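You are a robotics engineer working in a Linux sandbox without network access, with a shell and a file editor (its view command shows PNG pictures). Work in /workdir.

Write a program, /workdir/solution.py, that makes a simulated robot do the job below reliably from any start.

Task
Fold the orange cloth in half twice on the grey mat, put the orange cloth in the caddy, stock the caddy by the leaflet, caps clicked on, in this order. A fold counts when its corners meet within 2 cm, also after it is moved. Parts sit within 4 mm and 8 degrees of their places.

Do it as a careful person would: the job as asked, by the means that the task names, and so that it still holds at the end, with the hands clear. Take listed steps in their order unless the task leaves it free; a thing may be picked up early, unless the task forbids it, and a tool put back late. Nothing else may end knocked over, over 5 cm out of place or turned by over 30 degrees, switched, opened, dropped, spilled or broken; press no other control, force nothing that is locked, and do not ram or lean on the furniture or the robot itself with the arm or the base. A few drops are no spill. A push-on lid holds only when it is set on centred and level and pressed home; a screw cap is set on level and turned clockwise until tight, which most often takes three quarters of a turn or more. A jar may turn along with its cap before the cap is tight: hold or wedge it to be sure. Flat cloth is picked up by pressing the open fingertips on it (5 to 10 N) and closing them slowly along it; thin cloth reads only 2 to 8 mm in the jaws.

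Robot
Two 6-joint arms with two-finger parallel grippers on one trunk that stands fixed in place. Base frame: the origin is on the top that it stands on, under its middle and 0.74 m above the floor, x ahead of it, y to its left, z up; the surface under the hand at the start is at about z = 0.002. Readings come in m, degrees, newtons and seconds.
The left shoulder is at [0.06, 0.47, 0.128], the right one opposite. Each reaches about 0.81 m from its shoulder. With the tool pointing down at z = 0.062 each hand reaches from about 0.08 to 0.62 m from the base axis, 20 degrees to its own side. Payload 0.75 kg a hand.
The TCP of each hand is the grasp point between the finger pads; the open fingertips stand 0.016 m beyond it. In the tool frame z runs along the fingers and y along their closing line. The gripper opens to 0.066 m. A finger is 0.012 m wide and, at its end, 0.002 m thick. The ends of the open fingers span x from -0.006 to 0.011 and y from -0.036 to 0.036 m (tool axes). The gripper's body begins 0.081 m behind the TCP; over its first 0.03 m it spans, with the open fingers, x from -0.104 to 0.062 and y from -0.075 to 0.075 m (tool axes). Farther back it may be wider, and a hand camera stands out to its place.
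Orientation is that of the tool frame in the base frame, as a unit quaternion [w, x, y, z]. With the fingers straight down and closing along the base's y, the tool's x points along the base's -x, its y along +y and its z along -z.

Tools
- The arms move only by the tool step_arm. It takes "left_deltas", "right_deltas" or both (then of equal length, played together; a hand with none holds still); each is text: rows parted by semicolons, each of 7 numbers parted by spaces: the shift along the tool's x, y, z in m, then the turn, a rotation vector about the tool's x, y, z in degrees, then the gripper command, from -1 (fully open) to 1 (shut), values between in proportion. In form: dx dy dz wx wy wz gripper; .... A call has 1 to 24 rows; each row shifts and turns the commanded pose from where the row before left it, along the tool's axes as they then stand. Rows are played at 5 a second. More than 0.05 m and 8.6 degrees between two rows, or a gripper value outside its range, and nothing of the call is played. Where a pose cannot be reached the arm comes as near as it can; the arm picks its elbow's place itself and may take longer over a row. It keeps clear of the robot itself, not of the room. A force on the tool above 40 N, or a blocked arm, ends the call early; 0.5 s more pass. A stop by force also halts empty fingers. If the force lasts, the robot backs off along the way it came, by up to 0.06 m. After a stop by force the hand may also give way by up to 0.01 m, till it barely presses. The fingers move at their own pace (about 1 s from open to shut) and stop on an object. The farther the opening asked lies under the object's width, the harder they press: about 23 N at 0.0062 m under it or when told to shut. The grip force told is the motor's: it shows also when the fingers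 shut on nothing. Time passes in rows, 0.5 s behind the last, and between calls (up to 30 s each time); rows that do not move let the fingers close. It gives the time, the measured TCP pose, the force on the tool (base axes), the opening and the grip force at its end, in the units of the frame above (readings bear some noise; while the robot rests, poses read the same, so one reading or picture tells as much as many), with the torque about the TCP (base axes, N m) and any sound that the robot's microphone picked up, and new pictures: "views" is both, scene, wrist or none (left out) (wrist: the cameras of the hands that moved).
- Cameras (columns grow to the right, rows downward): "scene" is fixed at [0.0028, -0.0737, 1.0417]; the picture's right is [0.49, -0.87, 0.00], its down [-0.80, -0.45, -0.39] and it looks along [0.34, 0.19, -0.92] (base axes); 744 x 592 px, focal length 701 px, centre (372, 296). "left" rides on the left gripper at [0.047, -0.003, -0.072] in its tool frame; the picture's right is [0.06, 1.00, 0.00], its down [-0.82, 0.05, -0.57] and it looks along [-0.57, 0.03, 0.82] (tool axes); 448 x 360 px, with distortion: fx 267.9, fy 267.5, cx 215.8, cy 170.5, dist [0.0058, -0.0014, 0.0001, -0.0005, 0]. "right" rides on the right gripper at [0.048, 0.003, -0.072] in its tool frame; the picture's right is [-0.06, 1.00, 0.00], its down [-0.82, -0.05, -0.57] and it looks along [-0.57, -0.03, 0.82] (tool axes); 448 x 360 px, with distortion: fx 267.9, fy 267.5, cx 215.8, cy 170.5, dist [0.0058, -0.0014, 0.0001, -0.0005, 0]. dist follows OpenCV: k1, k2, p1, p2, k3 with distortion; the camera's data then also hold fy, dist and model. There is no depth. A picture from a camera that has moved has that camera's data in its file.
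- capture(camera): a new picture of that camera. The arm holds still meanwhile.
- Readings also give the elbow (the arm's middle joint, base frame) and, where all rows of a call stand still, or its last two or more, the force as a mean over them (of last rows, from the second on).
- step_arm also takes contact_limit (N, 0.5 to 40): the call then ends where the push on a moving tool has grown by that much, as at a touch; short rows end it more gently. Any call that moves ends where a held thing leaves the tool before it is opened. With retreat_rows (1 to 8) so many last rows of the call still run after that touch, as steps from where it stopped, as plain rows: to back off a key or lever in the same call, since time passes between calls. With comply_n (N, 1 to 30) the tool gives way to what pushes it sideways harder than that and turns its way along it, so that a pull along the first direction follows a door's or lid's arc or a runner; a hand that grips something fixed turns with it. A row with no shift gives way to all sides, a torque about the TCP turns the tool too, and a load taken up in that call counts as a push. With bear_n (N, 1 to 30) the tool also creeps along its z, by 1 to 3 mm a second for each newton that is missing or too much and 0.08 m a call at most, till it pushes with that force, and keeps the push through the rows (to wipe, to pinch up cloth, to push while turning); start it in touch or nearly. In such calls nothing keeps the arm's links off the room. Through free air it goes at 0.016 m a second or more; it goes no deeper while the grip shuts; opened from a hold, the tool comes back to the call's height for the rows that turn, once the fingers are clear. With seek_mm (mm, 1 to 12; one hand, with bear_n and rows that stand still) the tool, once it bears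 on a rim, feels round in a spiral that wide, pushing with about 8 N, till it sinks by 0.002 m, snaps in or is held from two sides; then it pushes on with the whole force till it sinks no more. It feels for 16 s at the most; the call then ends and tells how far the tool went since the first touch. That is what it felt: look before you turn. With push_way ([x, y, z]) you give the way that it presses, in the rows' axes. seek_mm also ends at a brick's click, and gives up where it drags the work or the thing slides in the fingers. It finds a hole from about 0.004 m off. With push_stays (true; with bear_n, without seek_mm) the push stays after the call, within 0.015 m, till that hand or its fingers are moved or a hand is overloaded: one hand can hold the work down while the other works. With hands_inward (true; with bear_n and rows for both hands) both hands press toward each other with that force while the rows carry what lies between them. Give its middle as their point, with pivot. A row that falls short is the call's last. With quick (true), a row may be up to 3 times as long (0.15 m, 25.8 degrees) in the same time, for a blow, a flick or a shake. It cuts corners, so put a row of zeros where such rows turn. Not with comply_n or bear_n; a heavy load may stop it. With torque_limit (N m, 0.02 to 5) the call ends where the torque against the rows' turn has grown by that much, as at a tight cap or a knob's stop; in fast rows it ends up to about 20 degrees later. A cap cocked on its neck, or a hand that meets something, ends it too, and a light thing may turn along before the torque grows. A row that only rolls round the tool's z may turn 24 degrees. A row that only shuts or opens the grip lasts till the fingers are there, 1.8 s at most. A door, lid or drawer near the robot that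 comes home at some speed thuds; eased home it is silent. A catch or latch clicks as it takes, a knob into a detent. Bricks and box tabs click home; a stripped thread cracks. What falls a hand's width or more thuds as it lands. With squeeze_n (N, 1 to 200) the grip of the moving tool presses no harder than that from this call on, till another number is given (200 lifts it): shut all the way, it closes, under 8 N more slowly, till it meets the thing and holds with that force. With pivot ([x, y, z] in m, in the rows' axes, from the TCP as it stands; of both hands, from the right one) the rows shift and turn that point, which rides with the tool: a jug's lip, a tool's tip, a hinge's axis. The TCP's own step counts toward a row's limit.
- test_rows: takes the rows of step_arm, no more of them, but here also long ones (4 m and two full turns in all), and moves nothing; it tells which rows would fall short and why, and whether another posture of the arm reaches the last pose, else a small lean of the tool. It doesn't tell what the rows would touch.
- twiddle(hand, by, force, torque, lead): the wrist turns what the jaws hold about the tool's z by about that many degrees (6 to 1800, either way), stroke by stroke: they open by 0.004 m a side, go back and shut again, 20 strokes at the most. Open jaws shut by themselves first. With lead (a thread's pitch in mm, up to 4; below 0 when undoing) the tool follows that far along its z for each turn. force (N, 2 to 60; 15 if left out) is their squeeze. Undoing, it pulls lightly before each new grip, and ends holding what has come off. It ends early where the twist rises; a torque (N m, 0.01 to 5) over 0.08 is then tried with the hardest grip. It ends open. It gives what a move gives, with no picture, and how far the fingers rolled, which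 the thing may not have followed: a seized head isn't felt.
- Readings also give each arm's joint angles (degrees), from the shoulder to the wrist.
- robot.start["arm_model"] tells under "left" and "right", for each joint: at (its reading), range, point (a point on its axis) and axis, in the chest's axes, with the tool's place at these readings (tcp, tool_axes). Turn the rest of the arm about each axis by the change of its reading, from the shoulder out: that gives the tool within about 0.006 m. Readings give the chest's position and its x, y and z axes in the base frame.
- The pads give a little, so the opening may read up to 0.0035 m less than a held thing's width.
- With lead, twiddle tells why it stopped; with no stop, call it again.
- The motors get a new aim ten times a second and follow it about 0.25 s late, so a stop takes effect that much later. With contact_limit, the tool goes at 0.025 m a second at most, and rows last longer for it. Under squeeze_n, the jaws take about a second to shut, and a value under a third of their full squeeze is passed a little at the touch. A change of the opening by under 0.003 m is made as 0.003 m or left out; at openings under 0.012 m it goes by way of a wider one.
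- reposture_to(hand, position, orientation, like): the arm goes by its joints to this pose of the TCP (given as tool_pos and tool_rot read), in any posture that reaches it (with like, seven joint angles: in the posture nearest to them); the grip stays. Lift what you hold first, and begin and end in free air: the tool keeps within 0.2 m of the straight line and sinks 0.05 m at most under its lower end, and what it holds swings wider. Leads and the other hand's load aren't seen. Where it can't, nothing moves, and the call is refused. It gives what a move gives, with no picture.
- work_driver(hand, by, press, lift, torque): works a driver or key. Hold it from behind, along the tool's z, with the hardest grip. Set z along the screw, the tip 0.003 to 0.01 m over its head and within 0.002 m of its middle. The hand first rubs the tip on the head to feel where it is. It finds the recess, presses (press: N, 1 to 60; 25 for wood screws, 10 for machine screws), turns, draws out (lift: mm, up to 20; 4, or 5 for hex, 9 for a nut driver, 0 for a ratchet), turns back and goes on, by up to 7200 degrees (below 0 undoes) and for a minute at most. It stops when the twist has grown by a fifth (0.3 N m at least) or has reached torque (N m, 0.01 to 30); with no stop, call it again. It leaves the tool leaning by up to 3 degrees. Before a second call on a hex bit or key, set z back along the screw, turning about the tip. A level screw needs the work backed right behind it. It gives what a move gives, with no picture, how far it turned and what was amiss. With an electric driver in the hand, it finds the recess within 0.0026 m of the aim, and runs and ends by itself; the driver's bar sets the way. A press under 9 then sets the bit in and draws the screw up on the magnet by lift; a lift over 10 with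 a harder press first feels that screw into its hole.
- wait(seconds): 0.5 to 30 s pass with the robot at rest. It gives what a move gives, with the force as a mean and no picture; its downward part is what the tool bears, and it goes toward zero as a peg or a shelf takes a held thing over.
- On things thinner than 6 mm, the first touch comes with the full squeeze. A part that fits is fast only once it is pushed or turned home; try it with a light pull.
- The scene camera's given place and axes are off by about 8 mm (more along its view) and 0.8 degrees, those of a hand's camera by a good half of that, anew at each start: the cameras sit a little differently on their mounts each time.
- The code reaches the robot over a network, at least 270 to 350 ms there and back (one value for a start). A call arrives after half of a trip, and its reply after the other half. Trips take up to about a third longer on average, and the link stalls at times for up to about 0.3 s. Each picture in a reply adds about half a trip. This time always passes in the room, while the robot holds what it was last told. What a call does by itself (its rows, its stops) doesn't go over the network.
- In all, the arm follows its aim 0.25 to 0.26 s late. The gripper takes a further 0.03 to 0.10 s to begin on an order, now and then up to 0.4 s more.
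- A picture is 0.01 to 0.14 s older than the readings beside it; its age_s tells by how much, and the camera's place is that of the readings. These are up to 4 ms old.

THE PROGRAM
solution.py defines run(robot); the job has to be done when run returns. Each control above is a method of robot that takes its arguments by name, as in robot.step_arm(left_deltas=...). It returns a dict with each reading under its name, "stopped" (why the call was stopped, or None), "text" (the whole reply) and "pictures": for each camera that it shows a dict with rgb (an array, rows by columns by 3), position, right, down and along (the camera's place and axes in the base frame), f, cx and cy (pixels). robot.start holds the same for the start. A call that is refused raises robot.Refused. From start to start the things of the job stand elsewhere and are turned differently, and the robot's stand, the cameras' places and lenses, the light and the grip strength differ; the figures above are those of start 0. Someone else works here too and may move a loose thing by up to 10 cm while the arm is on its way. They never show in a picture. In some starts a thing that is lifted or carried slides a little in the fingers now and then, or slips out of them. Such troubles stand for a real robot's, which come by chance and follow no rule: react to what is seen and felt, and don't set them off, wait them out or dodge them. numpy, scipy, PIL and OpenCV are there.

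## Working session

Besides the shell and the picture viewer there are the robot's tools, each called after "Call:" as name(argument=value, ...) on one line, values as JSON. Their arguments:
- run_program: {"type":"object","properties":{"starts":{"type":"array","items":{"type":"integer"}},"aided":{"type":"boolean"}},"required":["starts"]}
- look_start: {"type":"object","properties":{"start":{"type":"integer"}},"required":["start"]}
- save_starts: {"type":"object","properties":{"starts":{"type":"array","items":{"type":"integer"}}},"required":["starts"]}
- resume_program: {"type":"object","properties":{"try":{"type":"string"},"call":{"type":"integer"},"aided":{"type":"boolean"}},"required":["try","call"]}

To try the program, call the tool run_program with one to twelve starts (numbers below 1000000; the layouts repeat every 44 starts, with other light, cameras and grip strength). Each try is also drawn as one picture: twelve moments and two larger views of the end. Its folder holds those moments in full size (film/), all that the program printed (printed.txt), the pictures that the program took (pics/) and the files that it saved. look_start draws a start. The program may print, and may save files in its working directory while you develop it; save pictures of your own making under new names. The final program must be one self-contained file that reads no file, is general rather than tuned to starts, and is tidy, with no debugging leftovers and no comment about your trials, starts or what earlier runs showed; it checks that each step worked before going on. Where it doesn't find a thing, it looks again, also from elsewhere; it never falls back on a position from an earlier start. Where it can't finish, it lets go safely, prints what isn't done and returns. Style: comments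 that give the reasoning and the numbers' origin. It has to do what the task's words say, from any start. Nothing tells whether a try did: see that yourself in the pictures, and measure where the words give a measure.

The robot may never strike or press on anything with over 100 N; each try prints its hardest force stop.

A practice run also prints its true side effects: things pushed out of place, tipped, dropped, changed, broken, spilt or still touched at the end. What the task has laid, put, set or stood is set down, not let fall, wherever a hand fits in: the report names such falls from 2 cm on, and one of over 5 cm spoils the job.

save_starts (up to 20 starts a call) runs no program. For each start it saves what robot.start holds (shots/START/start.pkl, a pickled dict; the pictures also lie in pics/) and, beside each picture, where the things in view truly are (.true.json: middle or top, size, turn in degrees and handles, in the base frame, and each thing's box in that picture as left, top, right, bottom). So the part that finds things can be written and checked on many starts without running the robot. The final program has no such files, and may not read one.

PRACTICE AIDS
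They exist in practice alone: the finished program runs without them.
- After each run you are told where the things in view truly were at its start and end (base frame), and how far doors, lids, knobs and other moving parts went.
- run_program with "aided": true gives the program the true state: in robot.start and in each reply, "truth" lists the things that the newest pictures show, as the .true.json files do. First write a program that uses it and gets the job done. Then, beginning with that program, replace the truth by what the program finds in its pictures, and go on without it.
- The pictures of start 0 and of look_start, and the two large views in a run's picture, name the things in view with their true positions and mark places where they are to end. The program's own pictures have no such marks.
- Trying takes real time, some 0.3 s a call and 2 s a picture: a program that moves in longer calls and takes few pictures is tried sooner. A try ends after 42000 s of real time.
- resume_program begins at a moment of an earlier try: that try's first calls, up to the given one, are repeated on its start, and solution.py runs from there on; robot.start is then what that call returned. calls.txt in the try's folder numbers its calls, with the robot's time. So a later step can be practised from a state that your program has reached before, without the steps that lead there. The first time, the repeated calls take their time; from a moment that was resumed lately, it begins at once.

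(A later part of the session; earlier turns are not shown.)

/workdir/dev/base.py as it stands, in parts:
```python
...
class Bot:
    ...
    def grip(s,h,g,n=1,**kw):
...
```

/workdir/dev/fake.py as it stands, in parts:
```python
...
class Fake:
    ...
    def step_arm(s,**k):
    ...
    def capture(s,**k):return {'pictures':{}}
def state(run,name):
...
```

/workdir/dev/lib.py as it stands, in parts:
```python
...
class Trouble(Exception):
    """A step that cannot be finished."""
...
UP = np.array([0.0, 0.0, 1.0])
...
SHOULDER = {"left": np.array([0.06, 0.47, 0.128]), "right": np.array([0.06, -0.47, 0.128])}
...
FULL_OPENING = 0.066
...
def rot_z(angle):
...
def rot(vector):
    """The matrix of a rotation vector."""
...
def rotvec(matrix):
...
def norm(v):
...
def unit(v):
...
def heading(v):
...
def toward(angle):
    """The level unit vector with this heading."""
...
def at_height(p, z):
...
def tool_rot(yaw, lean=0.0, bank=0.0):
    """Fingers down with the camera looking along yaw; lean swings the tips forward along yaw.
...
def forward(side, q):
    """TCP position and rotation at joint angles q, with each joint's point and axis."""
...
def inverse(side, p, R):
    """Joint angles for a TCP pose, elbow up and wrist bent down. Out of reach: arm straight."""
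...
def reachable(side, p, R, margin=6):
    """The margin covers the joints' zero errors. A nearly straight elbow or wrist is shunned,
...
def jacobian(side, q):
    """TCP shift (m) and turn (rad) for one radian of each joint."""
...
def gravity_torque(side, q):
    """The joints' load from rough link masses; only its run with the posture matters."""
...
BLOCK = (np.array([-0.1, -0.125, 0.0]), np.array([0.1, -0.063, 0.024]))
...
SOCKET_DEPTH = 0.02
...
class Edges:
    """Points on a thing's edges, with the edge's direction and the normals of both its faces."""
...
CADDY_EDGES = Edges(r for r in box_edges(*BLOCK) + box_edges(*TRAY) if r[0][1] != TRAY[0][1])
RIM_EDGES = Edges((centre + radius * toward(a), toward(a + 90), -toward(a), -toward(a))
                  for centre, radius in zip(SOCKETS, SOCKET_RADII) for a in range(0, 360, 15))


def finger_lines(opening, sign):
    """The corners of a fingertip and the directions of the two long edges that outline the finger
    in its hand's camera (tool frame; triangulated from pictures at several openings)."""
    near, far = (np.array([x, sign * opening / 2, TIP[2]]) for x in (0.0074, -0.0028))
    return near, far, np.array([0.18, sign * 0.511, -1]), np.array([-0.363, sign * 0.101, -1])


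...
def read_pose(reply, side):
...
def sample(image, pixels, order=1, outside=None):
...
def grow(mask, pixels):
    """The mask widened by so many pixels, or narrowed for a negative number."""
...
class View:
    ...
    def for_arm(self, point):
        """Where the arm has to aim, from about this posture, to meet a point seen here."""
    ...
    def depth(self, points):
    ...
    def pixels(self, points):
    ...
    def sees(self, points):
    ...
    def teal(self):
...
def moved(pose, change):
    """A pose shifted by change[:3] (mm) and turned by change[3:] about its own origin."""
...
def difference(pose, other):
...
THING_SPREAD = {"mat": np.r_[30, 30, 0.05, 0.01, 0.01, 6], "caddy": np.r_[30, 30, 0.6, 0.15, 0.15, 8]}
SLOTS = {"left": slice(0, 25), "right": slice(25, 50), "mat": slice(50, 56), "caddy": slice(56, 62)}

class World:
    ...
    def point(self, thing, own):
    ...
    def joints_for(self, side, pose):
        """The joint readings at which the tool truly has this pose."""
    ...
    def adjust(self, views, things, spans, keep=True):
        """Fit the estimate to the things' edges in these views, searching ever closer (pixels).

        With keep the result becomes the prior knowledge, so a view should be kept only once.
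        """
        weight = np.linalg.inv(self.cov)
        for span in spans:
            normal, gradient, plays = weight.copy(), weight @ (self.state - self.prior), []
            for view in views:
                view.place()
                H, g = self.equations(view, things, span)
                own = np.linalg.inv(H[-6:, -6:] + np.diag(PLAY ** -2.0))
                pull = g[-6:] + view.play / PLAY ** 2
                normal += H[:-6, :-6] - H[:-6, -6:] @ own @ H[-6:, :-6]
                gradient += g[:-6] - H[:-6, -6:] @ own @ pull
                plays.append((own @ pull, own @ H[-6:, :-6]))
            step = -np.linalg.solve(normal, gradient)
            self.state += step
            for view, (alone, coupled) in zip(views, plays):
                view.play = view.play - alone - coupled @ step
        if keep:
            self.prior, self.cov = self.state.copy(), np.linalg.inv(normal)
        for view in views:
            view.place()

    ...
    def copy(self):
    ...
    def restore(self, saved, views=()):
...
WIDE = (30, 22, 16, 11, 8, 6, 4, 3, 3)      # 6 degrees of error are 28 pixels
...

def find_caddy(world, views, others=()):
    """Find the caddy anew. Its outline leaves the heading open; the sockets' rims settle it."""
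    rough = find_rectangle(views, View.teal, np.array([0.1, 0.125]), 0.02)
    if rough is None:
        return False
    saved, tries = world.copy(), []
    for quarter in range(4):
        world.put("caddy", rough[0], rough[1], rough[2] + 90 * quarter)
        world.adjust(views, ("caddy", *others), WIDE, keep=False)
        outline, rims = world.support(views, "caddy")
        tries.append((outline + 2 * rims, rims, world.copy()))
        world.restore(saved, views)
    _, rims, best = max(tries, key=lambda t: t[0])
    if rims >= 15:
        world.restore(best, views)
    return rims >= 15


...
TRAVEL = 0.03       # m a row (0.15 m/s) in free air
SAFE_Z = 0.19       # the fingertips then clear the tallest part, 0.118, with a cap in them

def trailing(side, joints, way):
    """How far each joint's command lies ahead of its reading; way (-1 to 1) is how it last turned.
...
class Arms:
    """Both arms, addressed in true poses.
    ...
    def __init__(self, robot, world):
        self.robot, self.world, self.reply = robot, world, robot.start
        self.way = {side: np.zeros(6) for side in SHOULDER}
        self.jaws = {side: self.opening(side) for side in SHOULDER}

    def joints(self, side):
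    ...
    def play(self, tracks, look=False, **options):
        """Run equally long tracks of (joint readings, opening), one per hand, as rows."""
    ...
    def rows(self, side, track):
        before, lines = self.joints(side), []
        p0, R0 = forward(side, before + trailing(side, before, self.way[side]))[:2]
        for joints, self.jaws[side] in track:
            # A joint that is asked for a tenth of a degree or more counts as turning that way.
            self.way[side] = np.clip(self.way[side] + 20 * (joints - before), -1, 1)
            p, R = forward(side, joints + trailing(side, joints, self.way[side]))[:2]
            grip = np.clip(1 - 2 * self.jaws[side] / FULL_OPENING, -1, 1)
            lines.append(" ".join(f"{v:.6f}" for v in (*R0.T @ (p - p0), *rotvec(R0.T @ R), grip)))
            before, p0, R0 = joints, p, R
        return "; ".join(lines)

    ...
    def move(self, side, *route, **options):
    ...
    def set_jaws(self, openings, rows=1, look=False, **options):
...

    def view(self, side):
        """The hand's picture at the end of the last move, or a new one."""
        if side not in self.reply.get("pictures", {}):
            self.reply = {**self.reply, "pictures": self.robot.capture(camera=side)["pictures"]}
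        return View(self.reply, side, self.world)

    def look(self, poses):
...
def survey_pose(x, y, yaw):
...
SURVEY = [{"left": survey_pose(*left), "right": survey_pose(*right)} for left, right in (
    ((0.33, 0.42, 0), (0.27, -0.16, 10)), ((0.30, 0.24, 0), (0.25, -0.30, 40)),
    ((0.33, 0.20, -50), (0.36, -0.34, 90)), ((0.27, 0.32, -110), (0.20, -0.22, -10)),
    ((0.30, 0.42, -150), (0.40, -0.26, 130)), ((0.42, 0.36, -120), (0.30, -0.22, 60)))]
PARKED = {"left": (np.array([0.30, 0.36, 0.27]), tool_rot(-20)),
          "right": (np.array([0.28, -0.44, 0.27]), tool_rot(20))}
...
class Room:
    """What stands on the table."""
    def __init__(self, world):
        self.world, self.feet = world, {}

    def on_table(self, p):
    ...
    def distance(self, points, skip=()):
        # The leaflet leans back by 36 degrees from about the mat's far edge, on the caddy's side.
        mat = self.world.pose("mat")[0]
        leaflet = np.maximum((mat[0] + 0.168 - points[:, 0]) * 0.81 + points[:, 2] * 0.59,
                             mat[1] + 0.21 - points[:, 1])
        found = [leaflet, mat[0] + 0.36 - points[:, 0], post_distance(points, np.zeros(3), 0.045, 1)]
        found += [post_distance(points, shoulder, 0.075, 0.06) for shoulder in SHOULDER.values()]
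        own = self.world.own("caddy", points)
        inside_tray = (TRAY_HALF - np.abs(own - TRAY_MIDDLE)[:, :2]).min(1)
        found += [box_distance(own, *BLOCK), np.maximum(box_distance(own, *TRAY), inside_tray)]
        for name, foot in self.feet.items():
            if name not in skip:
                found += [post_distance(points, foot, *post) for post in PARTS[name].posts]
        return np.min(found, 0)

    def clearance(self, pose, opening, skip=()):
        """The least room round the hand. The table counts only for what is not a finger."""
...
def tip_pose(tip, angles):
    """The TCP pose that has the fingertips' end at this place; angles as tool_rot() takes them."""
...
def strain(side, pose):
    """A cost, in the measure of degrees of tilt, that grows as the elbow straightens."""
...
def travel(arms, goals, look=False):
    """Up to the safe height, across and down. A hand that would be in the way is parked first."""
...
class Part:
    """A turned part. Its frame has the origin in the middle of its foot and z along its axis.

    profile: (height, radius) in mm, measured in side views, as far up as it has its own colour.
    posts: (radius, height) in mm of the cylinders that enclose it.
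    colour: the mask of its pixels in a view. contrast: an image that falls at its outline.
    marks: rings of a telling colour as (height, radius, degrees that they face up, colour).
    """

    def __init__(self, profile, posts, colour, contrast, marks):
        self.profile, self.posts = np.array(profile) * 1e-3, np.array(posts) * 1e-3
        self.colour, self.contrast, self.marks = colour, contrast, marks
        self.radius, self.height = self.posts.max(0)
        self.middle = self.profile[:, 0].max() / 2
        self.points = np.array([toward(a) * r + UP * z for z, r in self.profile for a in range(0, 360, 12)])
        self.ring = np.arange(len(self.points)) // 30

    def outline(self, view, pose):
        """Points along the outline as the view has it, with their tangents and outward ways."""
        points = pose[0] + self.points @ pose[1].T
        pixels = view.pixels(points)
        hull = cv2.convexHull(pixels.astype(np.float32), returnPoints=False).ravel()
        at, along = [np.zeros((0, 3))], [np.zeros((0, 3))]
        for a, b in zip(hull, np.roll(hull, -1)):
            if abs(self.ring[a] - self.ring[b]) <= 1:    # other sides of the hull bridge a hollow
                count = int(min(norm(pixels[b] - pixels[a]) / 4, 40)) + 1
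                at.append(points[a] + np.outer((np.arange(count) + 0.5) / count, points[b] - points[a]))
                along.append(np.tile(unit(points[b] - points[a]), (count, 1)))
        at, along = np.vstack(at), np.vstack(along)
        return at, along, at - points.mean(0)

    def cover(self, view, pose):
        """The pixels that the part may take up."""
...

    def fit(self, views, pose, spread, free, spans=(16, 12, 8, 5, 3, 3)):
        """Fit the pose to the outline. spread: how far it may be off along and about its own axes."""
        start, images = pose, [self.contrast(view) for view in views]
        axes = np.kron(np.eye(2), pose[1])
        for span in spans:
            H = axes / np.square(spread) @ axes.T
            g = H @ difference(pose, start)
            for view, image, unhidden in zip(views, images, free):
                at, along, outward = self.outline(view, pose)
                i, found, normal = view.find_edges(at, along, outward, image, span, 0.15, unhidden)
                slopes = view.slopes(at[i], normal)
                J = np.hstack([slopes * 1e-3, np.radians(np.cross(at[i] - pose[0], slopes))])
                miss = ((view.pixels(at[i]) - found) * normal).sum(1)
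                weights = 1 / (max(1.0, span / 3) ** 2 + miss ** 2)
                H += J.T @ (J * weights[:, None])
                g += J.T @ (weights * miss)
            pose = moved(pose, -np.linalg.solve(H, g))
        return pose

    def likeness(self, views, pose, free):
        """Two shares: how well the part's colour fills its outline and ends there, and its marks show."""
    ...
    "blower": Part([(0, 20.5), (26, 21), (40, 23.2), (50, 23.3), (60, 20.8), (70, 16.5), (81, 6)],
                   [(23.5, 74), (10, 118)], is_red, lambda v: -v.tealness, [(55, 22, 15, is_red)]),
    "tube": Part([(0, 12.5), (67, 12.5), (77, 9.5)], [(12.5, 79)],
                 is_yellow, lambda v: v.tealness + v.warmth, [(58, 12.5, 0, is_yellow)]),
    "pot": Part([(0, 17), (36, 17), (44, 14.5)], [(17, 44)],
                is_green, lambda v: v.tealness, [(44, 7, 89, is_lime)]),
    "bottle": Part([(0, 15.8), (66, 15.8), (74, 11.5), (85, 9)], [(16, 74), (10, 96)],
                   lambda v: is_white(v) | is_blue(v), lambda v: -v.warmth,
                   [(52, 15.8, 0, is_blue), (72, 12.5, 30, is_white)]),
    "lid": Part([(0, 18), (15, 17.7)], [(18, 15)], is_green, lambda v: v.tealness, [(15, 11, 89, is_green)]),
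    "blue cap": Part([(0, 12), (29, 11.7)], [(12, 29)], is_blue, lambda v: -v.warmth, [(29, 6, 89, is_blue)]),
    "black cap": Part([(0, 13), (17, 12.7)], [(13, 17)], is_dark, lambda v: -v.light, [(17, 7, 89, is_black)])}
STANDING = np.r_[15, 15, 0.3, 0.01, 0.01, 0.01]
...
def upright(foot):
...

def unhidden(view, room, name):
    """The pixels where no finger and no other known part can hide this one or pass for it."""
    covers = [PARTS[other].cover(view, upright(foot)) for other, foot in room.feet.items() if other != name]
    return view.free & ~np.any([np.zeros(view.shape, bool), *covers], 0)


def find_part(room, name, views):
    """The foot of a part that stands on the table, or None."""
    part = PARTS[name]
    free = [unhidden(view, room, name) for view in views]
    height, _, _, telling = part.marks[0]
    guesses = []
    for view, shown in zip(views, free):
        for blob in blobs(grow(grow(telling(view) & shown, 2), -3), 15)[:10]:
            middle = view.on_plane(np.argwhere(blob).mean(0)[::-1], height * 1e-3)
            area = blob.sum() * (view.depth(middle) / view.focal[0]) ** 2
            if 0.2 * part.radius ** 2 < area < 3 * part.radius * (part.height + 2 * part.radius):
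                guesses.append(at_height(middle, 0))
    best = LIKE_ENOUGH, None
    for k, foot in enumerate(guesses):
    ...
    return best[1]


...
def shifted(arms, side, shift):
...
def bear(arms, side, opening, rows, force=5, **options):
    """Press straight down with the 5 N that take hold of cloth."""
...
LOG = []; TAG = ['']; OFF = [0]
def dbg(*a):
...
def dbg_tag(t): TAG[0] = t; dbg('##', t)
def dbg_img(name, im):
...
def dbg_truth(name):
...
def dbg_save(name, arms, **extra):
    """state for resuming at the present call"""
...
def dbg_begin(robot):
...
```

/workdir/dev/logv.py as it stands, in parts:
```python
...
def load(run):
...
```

```bash
cd /workdir; cat > dev/k1.py <<'E'
from fake import *
for run in ['019_start0','019_start3','019_start6']:
  log=load(run)
  for side in SHOULDER:
    p0,R0=read_pose(log[0][1],side);p,R=np.zeros(3),np.eye(3);D=[];T=[];G=[];Q=[]
    for t,r in log[1:]:
        n,k=r['_call']
        if n!='step_arm':continue
        if 'bear_n' in k and side+'_deltas' in k or r['stopped'] or 'out of reach' in r['text']:break
        if side+'_deltas' not in k:continue
        for row in k[side+'_deltas'].split(';'):
            v=np.array(row.split(),float);p=p+R@v[:3];R=R@rot(v[3:6])
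        q=inverse(side,*read_pose(r,side));D.append((p,R));Q.append(q);T.append(jacobian(side,q).T@np.r_[r[side+'_contact_force'],r[side+'_torque']]);G.append(gravity_torque(side,q))
    Q,T,G=map(np.array,(Q,T,G))
    def res(x):
        a,A=moved((p0,R0),x[:6]);E=np.array([inverse(side,a+A@p,A@R) for p,R in D])-Q
        return (E-T*x[6:12]-G*np.r_[0,x[12:14],0,0,0]).ravel()
    f=least_squares(res,np.zeros(14),loss='soft_l1',f_scale=.1)
    print(run[-1],side[0],len(Q),f.x[6:].round(3),f.fun.reshape(-1,6).std(0).round(2),T.std(0).round(2))
  w,_=state(run,'survey');print(w.state[6:12],w.state[31:37])
log=load('021_start2')
for i in (35,36,37,38):r=log[i][1];print(r['text'][:500] if i==38 else '',r['left_joint angles'],r['left_contact_force'],r['left_torque'],(jacobian('left',inverse('left',*read_pose(r,'left'))).T@np.r_[r['left_contact_force'],r['left_torque']]).round(2))
E
cd dev; python3 k1.py
```

```text
0 l 22 [-0.271  0.06  -0.307 -1.004  0.109  0.539 -0.031 -0.202] [0.16 0.48 0.23 0.15 0.3  0.23] [0.21 0.64 1.46 0.11 0.86 0.03]
0 r 24 [-0.033 -0.037 -0.295 -0.825  0.082  2.832 -0.043 -0.204] [0.15 0.52 0.18 0.26 0.25 0.25] [0.25 0.5  1.57 0.14 1.05 0.03]
[ 0.     -0.0226 -0.0242  0.206   0.2039 -0.0039] [ 0.     -0.0234  0.0888 -0.3195 -0.0457 -0.0048]
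3 l 23 [-0.243  0.093 -0.334  0.03   0.316  1.134 -0.023 -0.213] [0.23 0.44 0.21 0.25 0.28 0.3 ] [0.33 0.55 1.37 0.15 0.77 0.02]
3 r 25 [-0.014  0.038 -0.215 -0.685  0.016  8.974 -0.015 -0.188] [0.18 0.62 0.28 0.24 0.25 0.31] [0.28 0.54 1.6  0.11 1.03 0.02]
[ 0.      0.0081 -0.27    0.5536 -0.818  -0.0365] [ 0.     -0.01   -0.0011 -0.1207 -0.0414  0.0054]
6 l 22 [-0.107 -0.152 -0.236 -0.61  -0.088 -0.757 -0.042 -0.175] [0.16 0.36 0.22 0.15 0.25 0.2 ] [0.18 0.66 1.22 0.1  0.69 0.02]
6 r 27 [-0.273  0.085 -0.293 -0.53  -0.007  1.247 -0.054 -0.16 ] [0.2  0.64 0.26 0.26 0.29 0.31] [0.34 0.72 1.82 0.17 1.16 0.02]
[ 0.     -0.0139  0.0984  0.4651  0.1233 -0.0102] [ 0.     -0.0219  0.1933 -0.1155  0.1437 -0.045 ]
 [23.9, 26.2, 0.0, 72.1, 0.3, 82.5, -1.7] [2.6, -1.1, 2.5] [0.11, 0.14, 0.01] [ 0.04 -1.03 -1.25  0.05 -0.39 -0.01]
 [23.9, 26.5, 0.0, 74.8, 0.4, 78.6, -1.7] [-1.0, 1.0, 4.6] [-0.03, -0.13, -0.03] [ 0.21 -2.33 -1.15  0.13  0.13  0.03]
 [23.7, 26.5, 0.0, 76.6, 0.7, 74.7, -1.8] [1.1, -0.6, 23.9] [0.1, 0.22, -0.02] [ -0.07 -11.43  -7.26  -0.06  -0.19   0.02]
time_s: 176.6
left_tool_pos: [0.5052, 0.271, 0.1025]
left_tool_rot: [0.02, 0.22, 0.975, -0.011]
left_contact_force: [1.2, -0.7, 0.8]
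left_mean force: [1.09, -0.65, 0.87]
left_torque: [0.05, 0.05, -0.03]
left_opening: 0.0227
left_grasp_force: 33.2
left_joint angles: [23.8, 26.4, 0.0, 76.7, 0.8, 74.4, -1.8]
left_elbow: [0.231, 0.3949, 0.3701]
left hand out of reach, approached as far as the arm can: row 1 (row 1: the arm can't take that pose from this posture; short by 0.0 m and 4.0 degrees)
right [23.8, 26.4, 0.0, 76.7, 0.8, 74.4, -1.8] [1.2, -0.7, 0.8] [0.05, 0.05, -0.03] [-0.1  -0.36 -0.54 -0.   -0.22  0.03]
```

```bash
cd /workdir; cat > dev/x13.py <<'E'
exec(open('/workdir/dev/cl.py').read())
def raw(arms,side,q0,q1,n,rest=2):
    L=[];p0,R0=forward(side,q0)[:2]
    for t in list(np.arange(1,n+1)/n)+[1]*rest:
        p,R=forward(side,q0+(q1-q0)*t)[:2];L.append(" ".join(f"{v:.6f}" for v in (*R0.T@(p-p0),*rotvec(R0.T@R),1)));p0,R0=p,R
    arms.reply=r=arms.robot.step_arm(left_deltas=';'.join(L),views='none')
    return r
def main(robot):
    arms=dbg_begin(robot);s='left'
    for xy in((.36,.36),(.3,.06),(.2,.22)):
        tip=np.array([*xy,0.]);a=(heading(tip-SHOULDER[s]),0,0);arms.jaws[s]=0
        travel(arms,{s:tip_pose(tip+UP*.02,a)});arms.move(s,tip_pose(tip+UP*.006,a),step=.005,rest=1);bear(arms,s,0,6,2)
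        q0=arms.joints(s);t0=arms.tip(s);J=jacobian(s,q0);tau=J.T@[0,0,-1,0,0,0];dbg('##',xy,q0.round(1),tau.round(3),arms.reply['left_contact_force']);qc=q0
        for F in(3,6,12,18,24,12,0):
            q1=q0+.2*tau*F;r=raw(arms,s,qc,q1,3);qc=q1
            dbg('F',F,'cmd',(qc-q0).round(2),'got',(arms.joints(s)-q0).round(2),'tip',((arms.tip(s)-t0)*1e3).round(1),r['left_mean force'] if 'left_mean force' in r else r['left_contact_force'],r['stopped'],'reach' in r['text'])
            if r['stopped'] or r['left_contact_force'][2]>30:break
        arms.move(s,shifted(arms,s,UP*.03))
E
python3 dev/build.py dev dev/x13.py
```

```text
(no output)
```

Call:
resume_program(try="012_start2", call=25)

```text
start 2: the program ran to its end; ended at 153 s after 31 calls; force stops 0; side effects: none; picture: runs/022_start2/film.png
truly, at the start (base frame, m): orange cloth middle [0.379, -0.15, 0.021], its own corners [[0.29, -0.101, 0.022], [0.33, -0.17, 0.003], [0.401, -0.257, 0.003], [0.48, -0.06, 0.021]], 28% lying open; grey mat top [0.375, -0.145, 0.002], turned -90.0 degrees; caddy top [0.424, 0.152, 0.005], turned -180.0 degrees; white spray bottle middle [0.282, 0.415, 0.048], turned -4.0 degrees; red air blower middle [0.268, 0.318, 0.059], turned -8.0 degrees; yellow swab tube middle [0.219, 0.145, 0.039], turned -26.0 degrees; green putty pot middle [0.115, 0.179, 0.022], turned -58.0 degrees; blue bottle cap middle [0.449, 0.357, 0.015], turned -175.0 degrees; black tube cap middle [0.487, 0.46, 0.009], turned 41.0 degrees; green pot lid middle [0.197, 0.28, 0.008], turned 8.0 degrees; teal cleaning caddy middle [0.424, 0.183, 0.018], turned -180.0 degrees; leaflet middle [0.643, 0.285, 0.133], turned -90.0 degrees
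truly, at the end (base frame, m): orange cloth middle [0.379, -0.15, 0.021], its own corners [[0.29, -0.101, 0.022], [0.33, -0.17, 0.003], [0.401, -0.257, 0.003], [0.48, -0.06, 0.021]], 28% lying open; grey mat top [0.375, -0.145, 0.002], turned -90.0 degrees; caddy top [0.424, 0.152, 0.005], turned -180.0 degrees; white spray bottle middle [0.282, 0.415, 0.048], turned -4.0 degrees; red air blower middle [0.268, 0.318, 0.059], turned -8.0 degrees; yellow swab tube middle [0.219, 0.145, 0.039], turned -26.0 degrees; green putty pot middle [0.115, 0.179, 0.022], turned -58.0 degrees; blue bottle cap middle [0.449, 0.357, 0.015], turned -175.0 degrees; black tube cap middle [0.487, 0.46, 0.009], turned 41.0 degrees; green pot lid middle [0.197, 0.28, 0.008], turned 8.0 degrees; teal cleaning caddy middle [0.424, 0.183, 0.018], turned -180.0 degrees; yellow data lead middle [0.33, -0.453, 0.002]; red data lead middle [0.233, -0.453, 0.002]; yellow data plug middle [0.306, -0.545, 0.004], turned 90.0 degrees; yellow data plug middle [0.354, -0.545, 0.004], turned 90.0 degrees; blue data lead middle [0.427, -0.453, 0.002]
```

```bash
cd /workdir; grep -v '^ *[0-9]* *[0-9]* [lr] n' runs/022_start2/dbg.txt | cut -c1-220 | head -90
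```

```text
resumed /workdir/runs/012_start2/state_survey_25.pkl 0.0005000000000000004
## (0.36, 0.36) [-20.7   7.5 124.3   0.3  47.7   0.9] [ 0.     0.324  0.226 -0.001  0.002 -0.   ] [0.6, 0.4, 2.3]
F 3 cmd [ 0.    0.19  0.14 -0.    0.    0.  ] got [-0.02  0.1   0.24 -0.03 -0.23 -0.01] tip [-1.1  0.2 -1.5] [0.38, 0.17, 1.91] None False
F 6 cmd [ 0.    0.39  0.27 -0.    0.    0.  ] got [-0.01  0.1   0.28 -0.03 -0.28  0.  ] tip [-1.2  0.3 -1.7] [0.46, -0.25, 5.94] None False
F 12 cmd [ 0.    0.78  0.54 -0.    0.    0.  ] got [-0.03  0.12  0.28 -0.02 -0.29 -0.01] tip [-1.2  0.2 -1.8] [0.61, 0.01, 15.68] None False
F 18 cmd [ 0.    1.17  0.81 -0.    0.01  0.  ] got [-0.11  0.12  0.29  0.13 -0.28 -0.2 ] tip [-1.3  0.2 -1.8] [-0.41, -0.44, 18.89] None False
F 24 cmd [ 0.    1.55  1.08 -0.    0.01  0.  ] got [ 0.06  0.12  0.31 -0.18 -0.34  0.18] tip [-1.2  0.3 -1.9] [0.35, -0.91, 24.0] None False
F 12 cmd [ 0.    0.78  0.54 -0.    0.    0.  ] got [-0.01  0.12  0.29 -0.03 -0.3   0.  ] tip [-1.2  0.3 -1.8] [-2.03, 0.45, 15.34] None False
F 0 cmd [0. 0. 0. 0. 0. 0.] got [-0.    0.15  0.19 -0.05 -0.12  0.03] tip [-1.3  0.3 -1.6] [-2.82, 0.89, 4.58] None False
## (0.3, 0.06) [-59.4  31.9  84.5  -0.1  62.8   1.7] [ 0.     0.481  0.272  0.     0.003 -0.   ] [-2.3, 2.2, 7.0]
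F 3 cmd [0.   0.29 0.16 0.   0.   0.  ] got [0. 0. 0. 0. 0. 0.] tip [0. 0. 0.] [-1.52, 1.87, 9.44] None False
F 6 cmd [0.   0.58 0.33 0.   0.   0.  ] got [-0.01  0.02 -0.02 -0.   -0.    0.05] tip [ 0.  -0.1 -0.1] [-3.16, 4.91, 13.17] None False
F 12 cmd [0.   1.15 0.65 0.   0.01 0.  ] got [-0.02  0.01 -0.   -0.   -0.01  0.04] tip [-0.1 -0.1 -0.1] [-0.45, 0.35, 20.12] None False
F 18 cmd [0.   1.73 0.98 0.   0.01 0.  ] got [-0.02  0.02  0.   -0.   -0.03  0.04] tip [-0.1 -0.1 -0.2] [-1.93, 1.95, 24.21] None False
F 24 cmd [0.   2.31 1.3  0.   0.01 0.  ] got [-0.02  0.02  0.   -0.   -0.03  0.04] tip [-0.1 -0.1 -0.2] [-0.15, -0.86, 31.52] None False
## (0.2, 0.22) [-60.6   3.  130.6  -0.1  46.2   1.7] [0.    0.293 0.218 0.    0.001 0.   ] [-0.6, -0.7, 2.4]
F 3 cmd [0.   0.18 0.13 0.   0.   0.  ] got [ 0.02  0.04  0.29 -0.   -0.33  0.02] tip [-0.4  0.9 -1.3] [-0.24, -0.69, 6.06] None False
F 6 cmd [0.   0.35 0.26 0.   0.   0.  ] got [ 0.02  0.04  0.29 -0.   -0.33  0.02] tip [-0.4  0.9 -1.3] [-0.47, 0.81, 11.52] None False
F 12 cmd [0.   0.7  0.52 0.   0.   0.  ] got [-0.12  0.02  0.31  0.22 -0.38 -0.27] tip [-0.4  0.8 -1.3] [-0.13, -0.77, 16.58] None False
F 18 cmd [0.   1.05 0.78 0.   0.   0.  ] got [-0.01  0.06  0.29 -0.   -0.35 -0.01] tip [-0.5  0.8 -1.4] [0.38, -2.05, 20.85] None False
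F 24 cmd [0.   1.41 1.05 0.   0.   0.  ] got [-0.05  0.01  0.36  0.08 -0.47 -0.1 ] tip [-0.5  0.8 -1.4] [0.24, -0.87, 27.95] None False
F 12 cmd [0.   0.7  0.52 0.   0.   0.  ] got [-0.02 -0.01  0.36  0.08 -0.45 -0.07] tip [-0.4  0.9 -1.3] [-2.01, 1.63, 15.56] None False
F 0 cmd [0. 0. 0. 0. 0. 0.] got [-0.02 -0.01  0.36  0.08 -0.45  0.08] tip [-0.4  0.9 -1.3] [-2.48, 2.02, 5.17] None False
```

```bash
cd /workdir; python3 - <<'E'
def sub(p,*pairs):
    s=open(p).read()
    for a,b in pairs:
        assert a in s,(p,a)
        s=s.replace(a,b)
    open(p,'w').write(s)
open('dev/ed.py','w').write('''def sub(p,*pairs):
    p='/workdir/'+p;s=open(p).read()
    for a,b in pairs:
        assert a in s,(p,a)
        s=s.replace(a,b)
    open(p,'w').write(s)
''')
sub('src/b_view.py',
("""SLOTS = {""","""NUDGE = np.r_[3, 3, 0.05, 0.01, 0.01, 1.5]     # it slides easily, so every fit allows for this much
SLOTS = {"""),
("""        weight = np.linalg.inv(self.cov)
        for span in spans:""","""        cov = self.cov.copy()
        cov[SLOTS["caddy"], SLOTS["caddy"]] += np.diag(NUDGE ** 2)
        weight = np.linalg.inv(cov)
        for span in spans:"""),
("""def find_caddy(world, views, others=()):""","""def caddy_in_place(world, views):
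    \"\"\"Fit the caddy near its last place, if it fills its outline there and the edges agree.\"\"\"
    saved = world.copy()
    world.adjust(views, ("caddy", "mat"), WIDE[2:])
    hits = shown = 0
    for view in views:
        points = world.point("caddy", SOCKET_SURROUND)
        seen = view.sees(points) & ~sample(view.covered, view.pixels(points), 0)
        hits += np.sum(seen & sample(view.teal(), view.pixels(points), 0))
        shown += seen.sum()
    support = world.support(views, "caddy")
    dbg("caddy", difference(world.pose("caddy"), moved(saved[3]["caddy"], saved[0][SLOTS["caddy"]])).round(1), support, hits, shown)  #DBG
    if hits >= 0.85 * shown and support.sum() >= 25:
        return True
    world.restore(saved, views)
    return False


def find_caddy(world, views, others=()):"""),
("""def finger_lines(""","""SOCKET_SURROUND = np.array([[x, y, BLOCK[1][2]] for x in np.linspace(-0.096, 0.096, 17) for y in (-0.121, -0.068)])


def finger_lines("""),
("""RIM_EDGES = Edges((centre + radius * toward(a), toward(a + 90), -toward(a), -toward(a))
                  for centre, radius in zip(SOCKETS, SOCKET_RADII) for a in range(0, 360, 15))


""","""RIM_EDGES = Edges((centre + radius * toward(a), toward(a + 90), -toward(a), -toward(a))
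                  for centre, radius in zip(SOCKETS, SOCKET_RADII) for a in range(0, 360, 15))
"""))
sub('src/c_arm.py',
("""SAFE_Z = 0.19 ""","""GIVE = 0.2          # degrees that a joint's reading lags for each N m, measured against the table
SAFE_Z = 0.19 """),
("""        self.jaws = {side: self.opening""","""        self.lead = {}      # of a command that was left beyond something firm
        self.jaws = {side: self.opening"""),
("""        p0, R0 = forward(side, before + trailing(side, before, self.way[side]))[:2]
""","""        p0, R0 = forward(side, before + self.lead.pop(side, 0) + trailing(side, before, self.way[side]))[:2]
"""),
("""    def view(self, side):""","""    def push(self, side, pose, force=0.0, rows=4):
        \"\"\"Go to a pose that may be blocked, and press down on it with this force. Gives the reply.

        Each joint is led by its own share of the load. A command that merely lies lower would
        tilt the soft arm and drag the work sideways.
        \"\"\"
        start, end = self.joints(side) + self.lead.get(side, 0), self.world.joints_for(side, pose)
        end = end - GIVE * force * jacobian(side, end)[2]
        track = [(joints, self.jaws[side]) for joints in np.linspace(start, end, rows + 1)[1:]]
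        if self.play({side: track + track[-1:]}):
            self.lead[side] = end - self.joints(side)
        return self.reply

    def view(self, side):"""))
sub('src/d_room.py',
("""        self.world, self.feet = world, {}
""","""        self.world = world
        self.feet, self.stocked = {}, {}    # of the parts: on the table, and in the caddy's frame

    def parts(self):
        return {**self.feet, **{name: self.world.point("caddy", own) for name, own in self.stocked.items()}}
"""),("for name, foot in self.feet.items():","for name, foot in self.parts().items():"))
sub('src/e_find.py',
("""    profile: (height, radius) in mm, measured in side views, as far up as it has its own colour.
""","""    profile: (height, radius) in mm, measured in side views, as far up as it has its own colour.
    grip: the height of the fingertips (mm) that hold it, and the squeeze (N).
"""),
("""profile, posts, colour, contrast, marks):""","""profile, posts, grip, colour, contrast, marks, plain_top=True):"""),
("""        self.radius, self.height = self.posts.max(0)
""","""        self.radius, self.height = self.posts.max(0)
        self.grip, self.squeeze = grip[0] * 1e-3, grip[1]
"""),
("""        self.ring = np.arange(len(self.points)) // 30
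""","""        self.ring = np.arange(len(self.points)) // 30
        self.rings = len(profile) - (not plain_top)
"""),
("""            if abs(self.ring[a] - self.ring[b]) <= 1:    # other sides of the hull bridge a hollow
""","""            lower, upper = sorted(self.ring[[a, b]])
            if upper - lower <= 1 and upper < self.rings:    # other sides of the hull bridge a hollow
"""),
("""spread, free, spans=(16, 12, 8, 5, 3, 3)):""","""spread, free, contrast=None, spans=(16, 12, 8, 5, 3, 3)):"""),
("[self.contrast(view) for view in views]","[(contrast or self.contrast)(view) for view in views]"),
("[(23.5, 74), (10, 118)], is_red","[(23.5, 74), (10, 118)], (31, 10), is_red"),
("""[(12.5, 79)],
                 is_yellow, lambda v: v.tealness + v.warmth, [(58, 12.5, 0, is_yellow)]),""","""[(12.5, 79)], (39, 15),
                 is_yellow, lambda v: v.tealness + v.warmth, [(45, 12.5, 0, is_yellow)], plain_top=False),"""),
("[(17, 44)],","[(17, 44)], (24, 25),"),("[(16, 74), (10, 96)],","[(16, 74), (10, 96)], (40, 20),"),
("[(18, 15)], is_green","[(18, 15)], (3.5, 200), is_green"),("[(12, 29)], is_blue","[(12, 29)], (7, 200), is_blue"),("[(13, 17)], is_dark","[(13, 17)], (4, 200), is_dark"),
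("""def unhidden(view, room, name):
    \"\"\"The pixels where no finger and no other known part can hide this one or pass for it.\"\"\"
    covers = [PARTS[other].cover(view, upright(foot)) for other, foot in room.feet.items() if other != name]
    return view.free & ~np.any([np.zeros(view.shape, bool), *covers], 0)
""","""def covers(view, room, but=()):
    masks = [PARTS[name].cover(view, upright(foot)) for name, foot in room.parts().items() if name not in but]
    return np.any([np.zeros(view.shape, bool), *masks], 0)


def unhidden(view, room, name):
    \"\"\"The pixels where no finger and no other known part can hide this one or pass for it.\"\"\"
    return view.free & ~covers(view, room, (name,))
"""),
("""    height, _, _, telling = part.marks[0]""","""    height, radius, rise, telling = part.marks[0]"""),
("""                guesses.append(at_height(middle, 0))""","""                # Of an upright wall only the half toward the camera shows.
                behind = unit(at_height(middle - view.at, 0)) * 0.7e-3 * radius * (rise == 0)
                guesses.append(at_height(middle, 0) + behind)"""))
E
cat > src/h_stock.py <<'E'
# ---------------------------------------------------------------------------------------------
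# Stocking the caddy
# ---------------------------------------------------------------------------------------------

HAND = "left"       # the parts and the caddy stand on its side
# The leaflet's steps after the cloth: (part, socket, what it goes on, its foot's height on that).
LEAFLET = (("bottle", 0, None, 0), ("blue cap", 0, "bottle", 0.0735), ("blower", 1, None, 0),
           ("tube", 2, None, 0), ("black cap", 2, "tube", 0.068),
           ("pot", 3, None, 0), ("lid", 3, "pot", 0.036))
IN_HAND = np.r_[4, 0.7, 4, 1, 4, 0.01]      # a part slides and turns along the pads, hardly across


def left_views(arms, room, poses):
    views = []
    for pose in poses:
        (arms.move(HAND, pose, look=True) if views else travel(arms, {HAND: pose}, look=True))
        views.append(arms.view(HAND))
        views[-1].covered = grow(covers(views[-1], room, room.feet), 3)
    return views


def note_parts(room, views, names):
    """Find these parts anew, the striking ones first."""
    for name in names:
        room.feet.pop(name, None)
    for name in (name for name in PARTS if name in names):
        foot = find_part(room, name, views)
        if foot is not None:
            room.feet[name] = foot


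def look_round(arms, room, held=None):
    """Find the caddy and all loose parts again; for what stays missing, look from other sides."""
    loose = [name for name in PARTS if name not in room.stocked and name != held]
    if held is None:
        arms.jaws[HAND] = FULL_OPENING
    views = left_views(arms, room, [poses[HAND] for poses in SURVEY])
    if not (caddy_in_place(room.world, views) or find_caddy(room.world, views, ("mat",))):
        raise Trouble("the caddy was not found")
    note_parts(room, views, loose)
    missing = [name for name in loose if name not in room.feet]
    if missing:
        note_parts(room, views + left_views(arms, room, ELSEWHERE), missing)
    dbg("found", {n: (f[:2] * 1e3).round().astype(int).tolist() for n, f in room.feet.items()})  #DBG


def best_yaw(room, tip, opening, skip):
    """The turn of the upright hand that leaves it most room, as far as that matters."""
    outward = heading(tip - SHOULDER[HAND])

    def cost(turn):
        poses = [tip_pose(at_height(tip, z), (outward + turn, 0, 0)) for z in (tip[2], SAFE_Z)]
        return (abs(turn) / 20 + 3000 * max(0, 0.02 - room.clearance(poses[0], opening, skip))
                + max(strain(HAND, pose) for pose in poses))
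    return outward + min(range(-150, 151, 10), key=cost)


class Load:
    """A part in the fingers. own is its pose in the tool frame, with x toward the camera."""

    def __init__(self, arms, name, foot):
        self.arms, self.name, self.part = arms, name, PARTS[name]
        p, R = arms.pose(HAND)
        self.own = self.first = R.T @ (foot - p) * [1, 0, 1], np.diag([1.0, -1.0, -1.0])
        self.width = arms.opening(HAND)
        self.first_look = self.seen(arms.view(HAND))

    def held(self):
        # The pads give by up to 0.0035 and the rubber bulb by some more.
        return self.arms.opening(HAND) > 2 * self.part.radius - 0.009

    def pose(self, tool):
        return tool[0] + tool[1] @ self.own[0], tool[1] @ self.own[1]

    def seen(self, view, free=None):
        """Its shift and turn in the tool frame since it was taken, as the view has it."""
        def contrast(view):
            return cv2.GaussianBlur(self.part.colour(view).astype(np.float32), (0, 0), 1.2)
        p, R = self.part.fit([view], self.pose(view.tool), IN_HAND, [view.free if free is None else free], contrast)
        dbg_part(view, [(self.name, (p, R))], "held " + self.name)  #DBG
        return difference(((p - view.tool[0]) @ view.tool[1], view.tool[1].T @ R), self.first)

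    def follow(self, view, free):
        """Take up a slide in the fingers. Comparing with the first look cancels the fit's bias."""
        change = self.seen(view, free) - self.first_look
        dbg("slid", self.name, self.first_look.round(1), change.round(1))  #DBG
        self.own = moved(self.first, change) if norm(change[:3]) > 2.5 or abs(change[4]) > 3 else self.first

    def tool_for(self, foot, yaw):
        """The tool pose that has the part upright with its foot here."""
        R = tool_rot(yaw)
        R = rot(np.degrees(np.cross(R @ self.own[1][:, 2], UP))) @ R
        return foot - R @ self.own[0], R


def descend(arms, pose, heights):
    """Down to the pose by stages. Each mends the last one's miss without turning a joint back."""
    return all(arms.move(HAND, (pose[0] + UP * h, pose[1]), step=0.012, rest=1) for h in heights)


def pick_up(arms, room, name):
    """Take hold of a standing part from above. Gives its Load, or None if it has to be sought."""
    part, foot = PARTS[name], room.feet[name]
    opening = min(2 * part.radius + 0.018, FULL_OPENING)
    yaw = best_yaw(room, foot + UP * part.grip, opening, (name,))

    def over(foot, height):
        return tip_pose(foot + UP * height, (yaw, 0, 0))

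    arms.jaws[HAND] = FULL_OPENING
    view, = left_views(arms, room, [over(foot - toward(yaw) * 0.05, 0.15)])
    found = find_part(room, name, [view])
    dbg("seen", name, None if found is None else ((found - foot) * 1e3).round(1))  #DBG
    if found is None or norm(found - foot) > 0.015:
        return None
    # A last look from just above it is the most exact, and shows that it is still there.
    arms.jaws[HAND] = opening
    arms.move(HAND, over(found, 0.15), over(found, part.height + 0.012), look=True)
    view = arms.view(HAND)
    free = [unhidden(view, room, name)]
    pose = part.fit([view], upright(found), STANDING, free)
    dbg("over", name, ((pose[0] - found) * 1e3).round(1), np.round(part.likeness([view], pose, free), 2)); dbg_part(view, [(name, pose)], "over " + name)  #DBG
    if part.likeness([view], pose, free)[0] < 0.4:
        return None
    foot = at_height(pose[0], 0)
    if not descend(arms, over(foot, part.grip), (0.008, 0)):
        return None
    arms.set_jaws({HAND: 0}, look=True, squeeze_n=part.squeeze)
    load = Load(arms, name, foot)
    dbg("grip", name, load.width, arms.reply["left_grasp_force"], (load.own[0] * 1e3).round(1))  #DBG
    if not load.held():
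        arms.set_jaws({HAND: opening})
        return None
    del room.feet[name]
    return load


def look_with(arms, room, load, pose):
    """Carry the load to this pose and look. Gives the view, or None if the load is lost."""
    (travel if pose[0][2] >= SAFE_Z else Arms.move_all)(arms, {HAND: pose if pose[0][2] >= SAFE_Z else [pose]}, look=True)
    if not load.held():
        return None
    view = arms.view(HAND)
    view.covered = grow(covers(view, room) | load.part.cover(view, load.pose(view.tool)), 4)
    return view


def put_in(arms, room, load, socket, under, seat):
    """Set a part in its socket or press a cap on. Says whether it got home."""
    part, world = load.part, room.world
    own = SOCKETS[socket] + UP * (seat - SOCKET_DEPTH)
    rim = PARTS[under].height - seat if under else SOCKET_DEPTH
    opening = 2 * part.radius + 0.01
    for attempt in range(4):
        place = world.point("caddy", own)
        yaw = best_yaw(room, place + UP * (part.grip + 0.008), opening, (under,))
        p, R = load.tool_for(place, yaw)
        view = look_with(arms, room, load, (at_height(p - toward(yaw) * 0.03, SAFE_Z + 0.01), R))
        if view is None:
            return False
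        if not caddy_in_place(world, [view]):
            look_round(arms, room, load.name)
            continue
        load.follow(view, view.free & ~covers(view, room, set(PARTS) - {under}))
        pose = load.tool_for(world.point("caddy", own), yaw)
        arms.move(HAND, (at_height(pose[0], SAFE_Z), pose[1]))
        view = look_with(arms, room, load, (pose[0] + UP * (rim + 0.018), pose[1]))
        if view is None:
            return False
        caddy_in_place(world, [view])
        load.follow(view, view.free & ~covers(view, room, set(PARTS) - {under}))
        aim = view.for_arm(world.point("caddy", own))
        p, R = load.tool_for(aim, yaw)

        def left():
            dbg("at", load.name, ((load.pose(arms.pose(HAND))[0] - aim) * 1e3).round(1), arms.reply["left_contact_force"], arms.reply["stopped"], [l for l in arms.reply["text"].split("\n") if "heard" in l])  #DBG
            return load.pose(arms.pose(HAND))[0][2] - aim[2]

        descend(arms, (p, R), (rim + 0.009, rim + 0.003))
        left()  #DBG
        entry = max(rim - 0.008, 0.002) if not under else 0.005
        arms.push(HAND, (p + UP * entry, R), rows=2 + int((rim - entry) / 0.004))
        if left() > entry + 0.004:
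            continue
        if not under:
            arms.push(HAND, (p, R), 3)
            home = left() < 0.004
        else:
            home = False
            for force in (8, 16, 24, 31):
                home = "snap" in arms.push(HAND, (p, R), force, 3)["text"]
                left()  #DBG
                if home:
                    break
        if home:
            arms.push(HAND, arms.pose(HAND), rows=2)
            arms.set_jaws({HAND: opening}, rows=2)
            room.stocked[load.name] = own
            arms.move(HAND, shifted(arms, HAND, UP * (part.height - part.grip + 0.02)), step=0.012)
            return True
    raise Trouble(f"the {load.name} does not go in")


def stock(arms, room):
    for name, *place in LEAFLET:
        dbg_tag(name); dbg_save("pre" + name.replace(" ", ""), arms, feet=room.feet, stocked=room.stocked)  #DBG
        for attempt in range(5):
            if attempt or name not in room.feet:
                look_round(arms, room)
            load = name in room.feet and pick_up(arms, room, name)
            if load and put_in(arms, room, load, *place):
                break
            dbg_lost(arms, name, load)  #DBG
        else:
            raise Trouble(f"the {name} is not in its place")
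        dbg_result(arms, room, name)  #DBG
E
python3 - <<'E'
import sys;sys.path.insert(0,'/workdir/dev')
from ed import sub
sub('src/c_arm.py',("PARKED = {","""ELSEWHERE = [survey_pose(*place) for place in (
    (0.26, 0.50, 20), (0.40, 0.46, -60), (0.38, 0.24, 60), (0.28, 0.16, 40), (0.22, 0.14, -60),
    (0.26, 0.10, -140), (0.16, 0.24, -150), (0.24, 0.30, 170))]
PARKED = {"""))
E
cat >> dev/hook.py <<'E'
SH=dict(zip(['bottle','blower','tube','pot','blue cap','black cap','lid'],['white spray bottle','red air blower','yellow swab tube','green putty pot','blue bottle cap','black tube cap','green pot lid']))
def dbg_name(): return os.getcwd().split('/')[-1].replace('start','')
def dbg_part(v,poses,tag):
    if not LOG:return
    im=cv2.resize(np.ascontiguousarray(v.rgb[...,::-1]),None,fx=2,fy=2,interpolation=cv2.INTER_CUBIC)
    P=[PARTS[n].outline(v,p)[0] for n,p in poses]+[v.world.point('caddy',e.at) for e in(CADDY_EDGES,RIM_EDGES)];P=np.vstack(P)
    for p in v.pixels(P)[v.depth(P)>.02]:cv2.circle(im,tuple(np.clip((p+.5)*2-.5,-1e4,1e4).round().astype(int).tolist()),2,(255,0,255),-1)
    cv2.putText(im,dbg_name()+' %d '%(len(LOG)-1)+tag,(3,40),0,1.4,(0,255,255),3);dbg_img('P_'+tag.replace(' ',''),im)
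def dbg_lost(arms,name,load):
    dbg('## LOST',name,'held' if load else 'pick',arms.reply['stopped'])
    if 'truth' in LOG[0][1]:arms.robot.capture(camera='scene');dbg(dbg_truth(SH[name]))
def dbg_result(arms,room,name):
    if 'truth' not in LOG[0][1]:return
    arms.robot.capture(camera='left');t=dbg_truth(SH[name]);c=dbg_truth('teal cleaning caddy');own=(np.array(t['centre'])-c['centre'])@rot_z(c['yaw'])
    dbg('## RESULT',name,((np.r_[own[:2],t['foot_top_z'][0]]-room.stocked[name])*1e3).round(1),t['tilt'],'caddy',c['centre'][:2],c['yaw'])
E
cat > dev/x14.py <<'E'
def main(robot):
    arms=dbg_begin(robot);room=Room(arms.world)
    arms.move('right',PARKED['right'])
    stock(arms,room)
E
python3 dev/build.py dev dev/x14.py; cd dev; python3 -c "
from lib import *
print([reachable('left',*p) for p in ELSEWHERE])"; python3 p4.py 2>&1 | cut -c1-200
```

```text
[True, True, True, True, True, True, True, True]
012_start2 | blowe 0.4 0.91/0.00 | tube 1.5 0.96/0.00 | pot 1.7 0.98/0.00 | bottl 2.1 0.52/0.02 | lid 1.6 0.77/0.07 | blue  0.7 0.91/0.01 | black 0.9 0.74/0.33  3.4s
012_start3 | blowe 1.8 0.92/0.00 | tube 1.5 0.97/0.00 | pot 4.5 0.91/0.00 | bottl 1.5 0.67/0.02 | lid 0.6 0.99/0.25 | blue  1.5 0.80/0.00 | black 1.9 0.95/0.14  3.6s
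012_start4 | blowe 1.3 0.86/0.00 | tube 0.6 0.88/0.00 | pot 0.7 0.97/0.00 | bottl 0.8 0.81/0.05 | lid 0.6 0.99/0.13 | blue  1.9 0.80/0.00 | black 0.9 0.83/0.29  3.2s
012_start5 | blowe 2.8 0.86/0.00 | tube 1.7 0.74/0.00 | pot 5.5 0.97/0.01 | bottl 1.4 0.80/0.03 | lid 0.9 0.93/0.27 | blue  0.7 0.81/0.01 | black 0.7 0.74/0.36  3.0s
012_start6 | blowe 5.3 0.94/0.00 | tube 1.0 0.94/0.00 | pot 1.6 0.98/0.00 | bottl 1.3 0.46/0.02 | lid 1.0 0.98/0.05 | blue  1.0 0.86/0.06 | black 1.0 0.66/0.40  3.5s
012_start7 | blowe 2.5 0.95/0.00 | tube 4.9 0.84/0.00 | pot 0.4 0.99/0.00 | bottl 0.8 0.74/0.14 | lid 0.3 0.99/0.38 | blue  1.3 0.93/0.03 | black 1.0 0.77/0.29  3.3s
012_start8 | blowe 0.8 0.91/0.17 | tube 1.0 0.83/0.00 | pot 0.6 0.96/0.01 | bottl 3.4 0.54/0.05 | lid 2.6 0.91/0.02 | blue  2.4 0.74/0.04 | black 0.6 0.79/0.15  2.6s
012_start9 | blowe 1.5 0.89/0.04 | tube 1.1 0.85/0.00 | pot 0.4 0.99/0.01 | bottl 0.4 0.82/0.03 | lid 1.1 0.95/0.30 | blue  1.3 0.78/0.00 | black 1.1 0.68/0.25  2.9s
012_start10 | blowe 0.8 0.88/0.19 | tube 0.5 0.89/0.00 | pot 0.7 0.99/0.00 | bottl 1.0 0.81/0.11 | lid 1.4 0.95/0.32 | blue  0.5 0.95/0.00 | black 1.6 0.43/0.30  4.3s
012_start11 | blowe 0.8 0.91/0.00 | tube 0.8 0.79/0.00 | pot 0.8 0.98/0.00 | bottl 0.4 0.60/0.05 | lid 0.3 0.77/0.36 | blue  1.2 0.89/0.00 | black 0.4 0.84/0.17  3.9s
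006_start0 | blowe 1.0 0.92/0.17 | tube 0.8 0.98/0.00 | pot 1.5 0.99/0.03 | bottl 1.6 0.74/0.00 | lid 1.7 0.96/0.06 | blue  1.3 0.86/0.01 | black 1.6 0.49/0.12  3.1s
006_start1 | blowe 1.3 0.93/0.00 | tube 1.0 0.82/0.01 | pot 1.8 0.98/0.00 | bottl 1.0 0.74/0.03 | lid 0.9 0.77/0.01 | blue  1.2 0.80/0.02 | black 0.8 0.38/0.24  2.5s
006_start14 | blowe 0.5 0.92/0.08 | tube 0.6 0.94/0.00 | pot 2.2 0.98/0.02 | bottl 1.8 0.45/0.18 | lid 1.6 0.99/0.38 | blue  1.4 0.89/0.02 | black 2.3 0.79/0.27  3.1s
```

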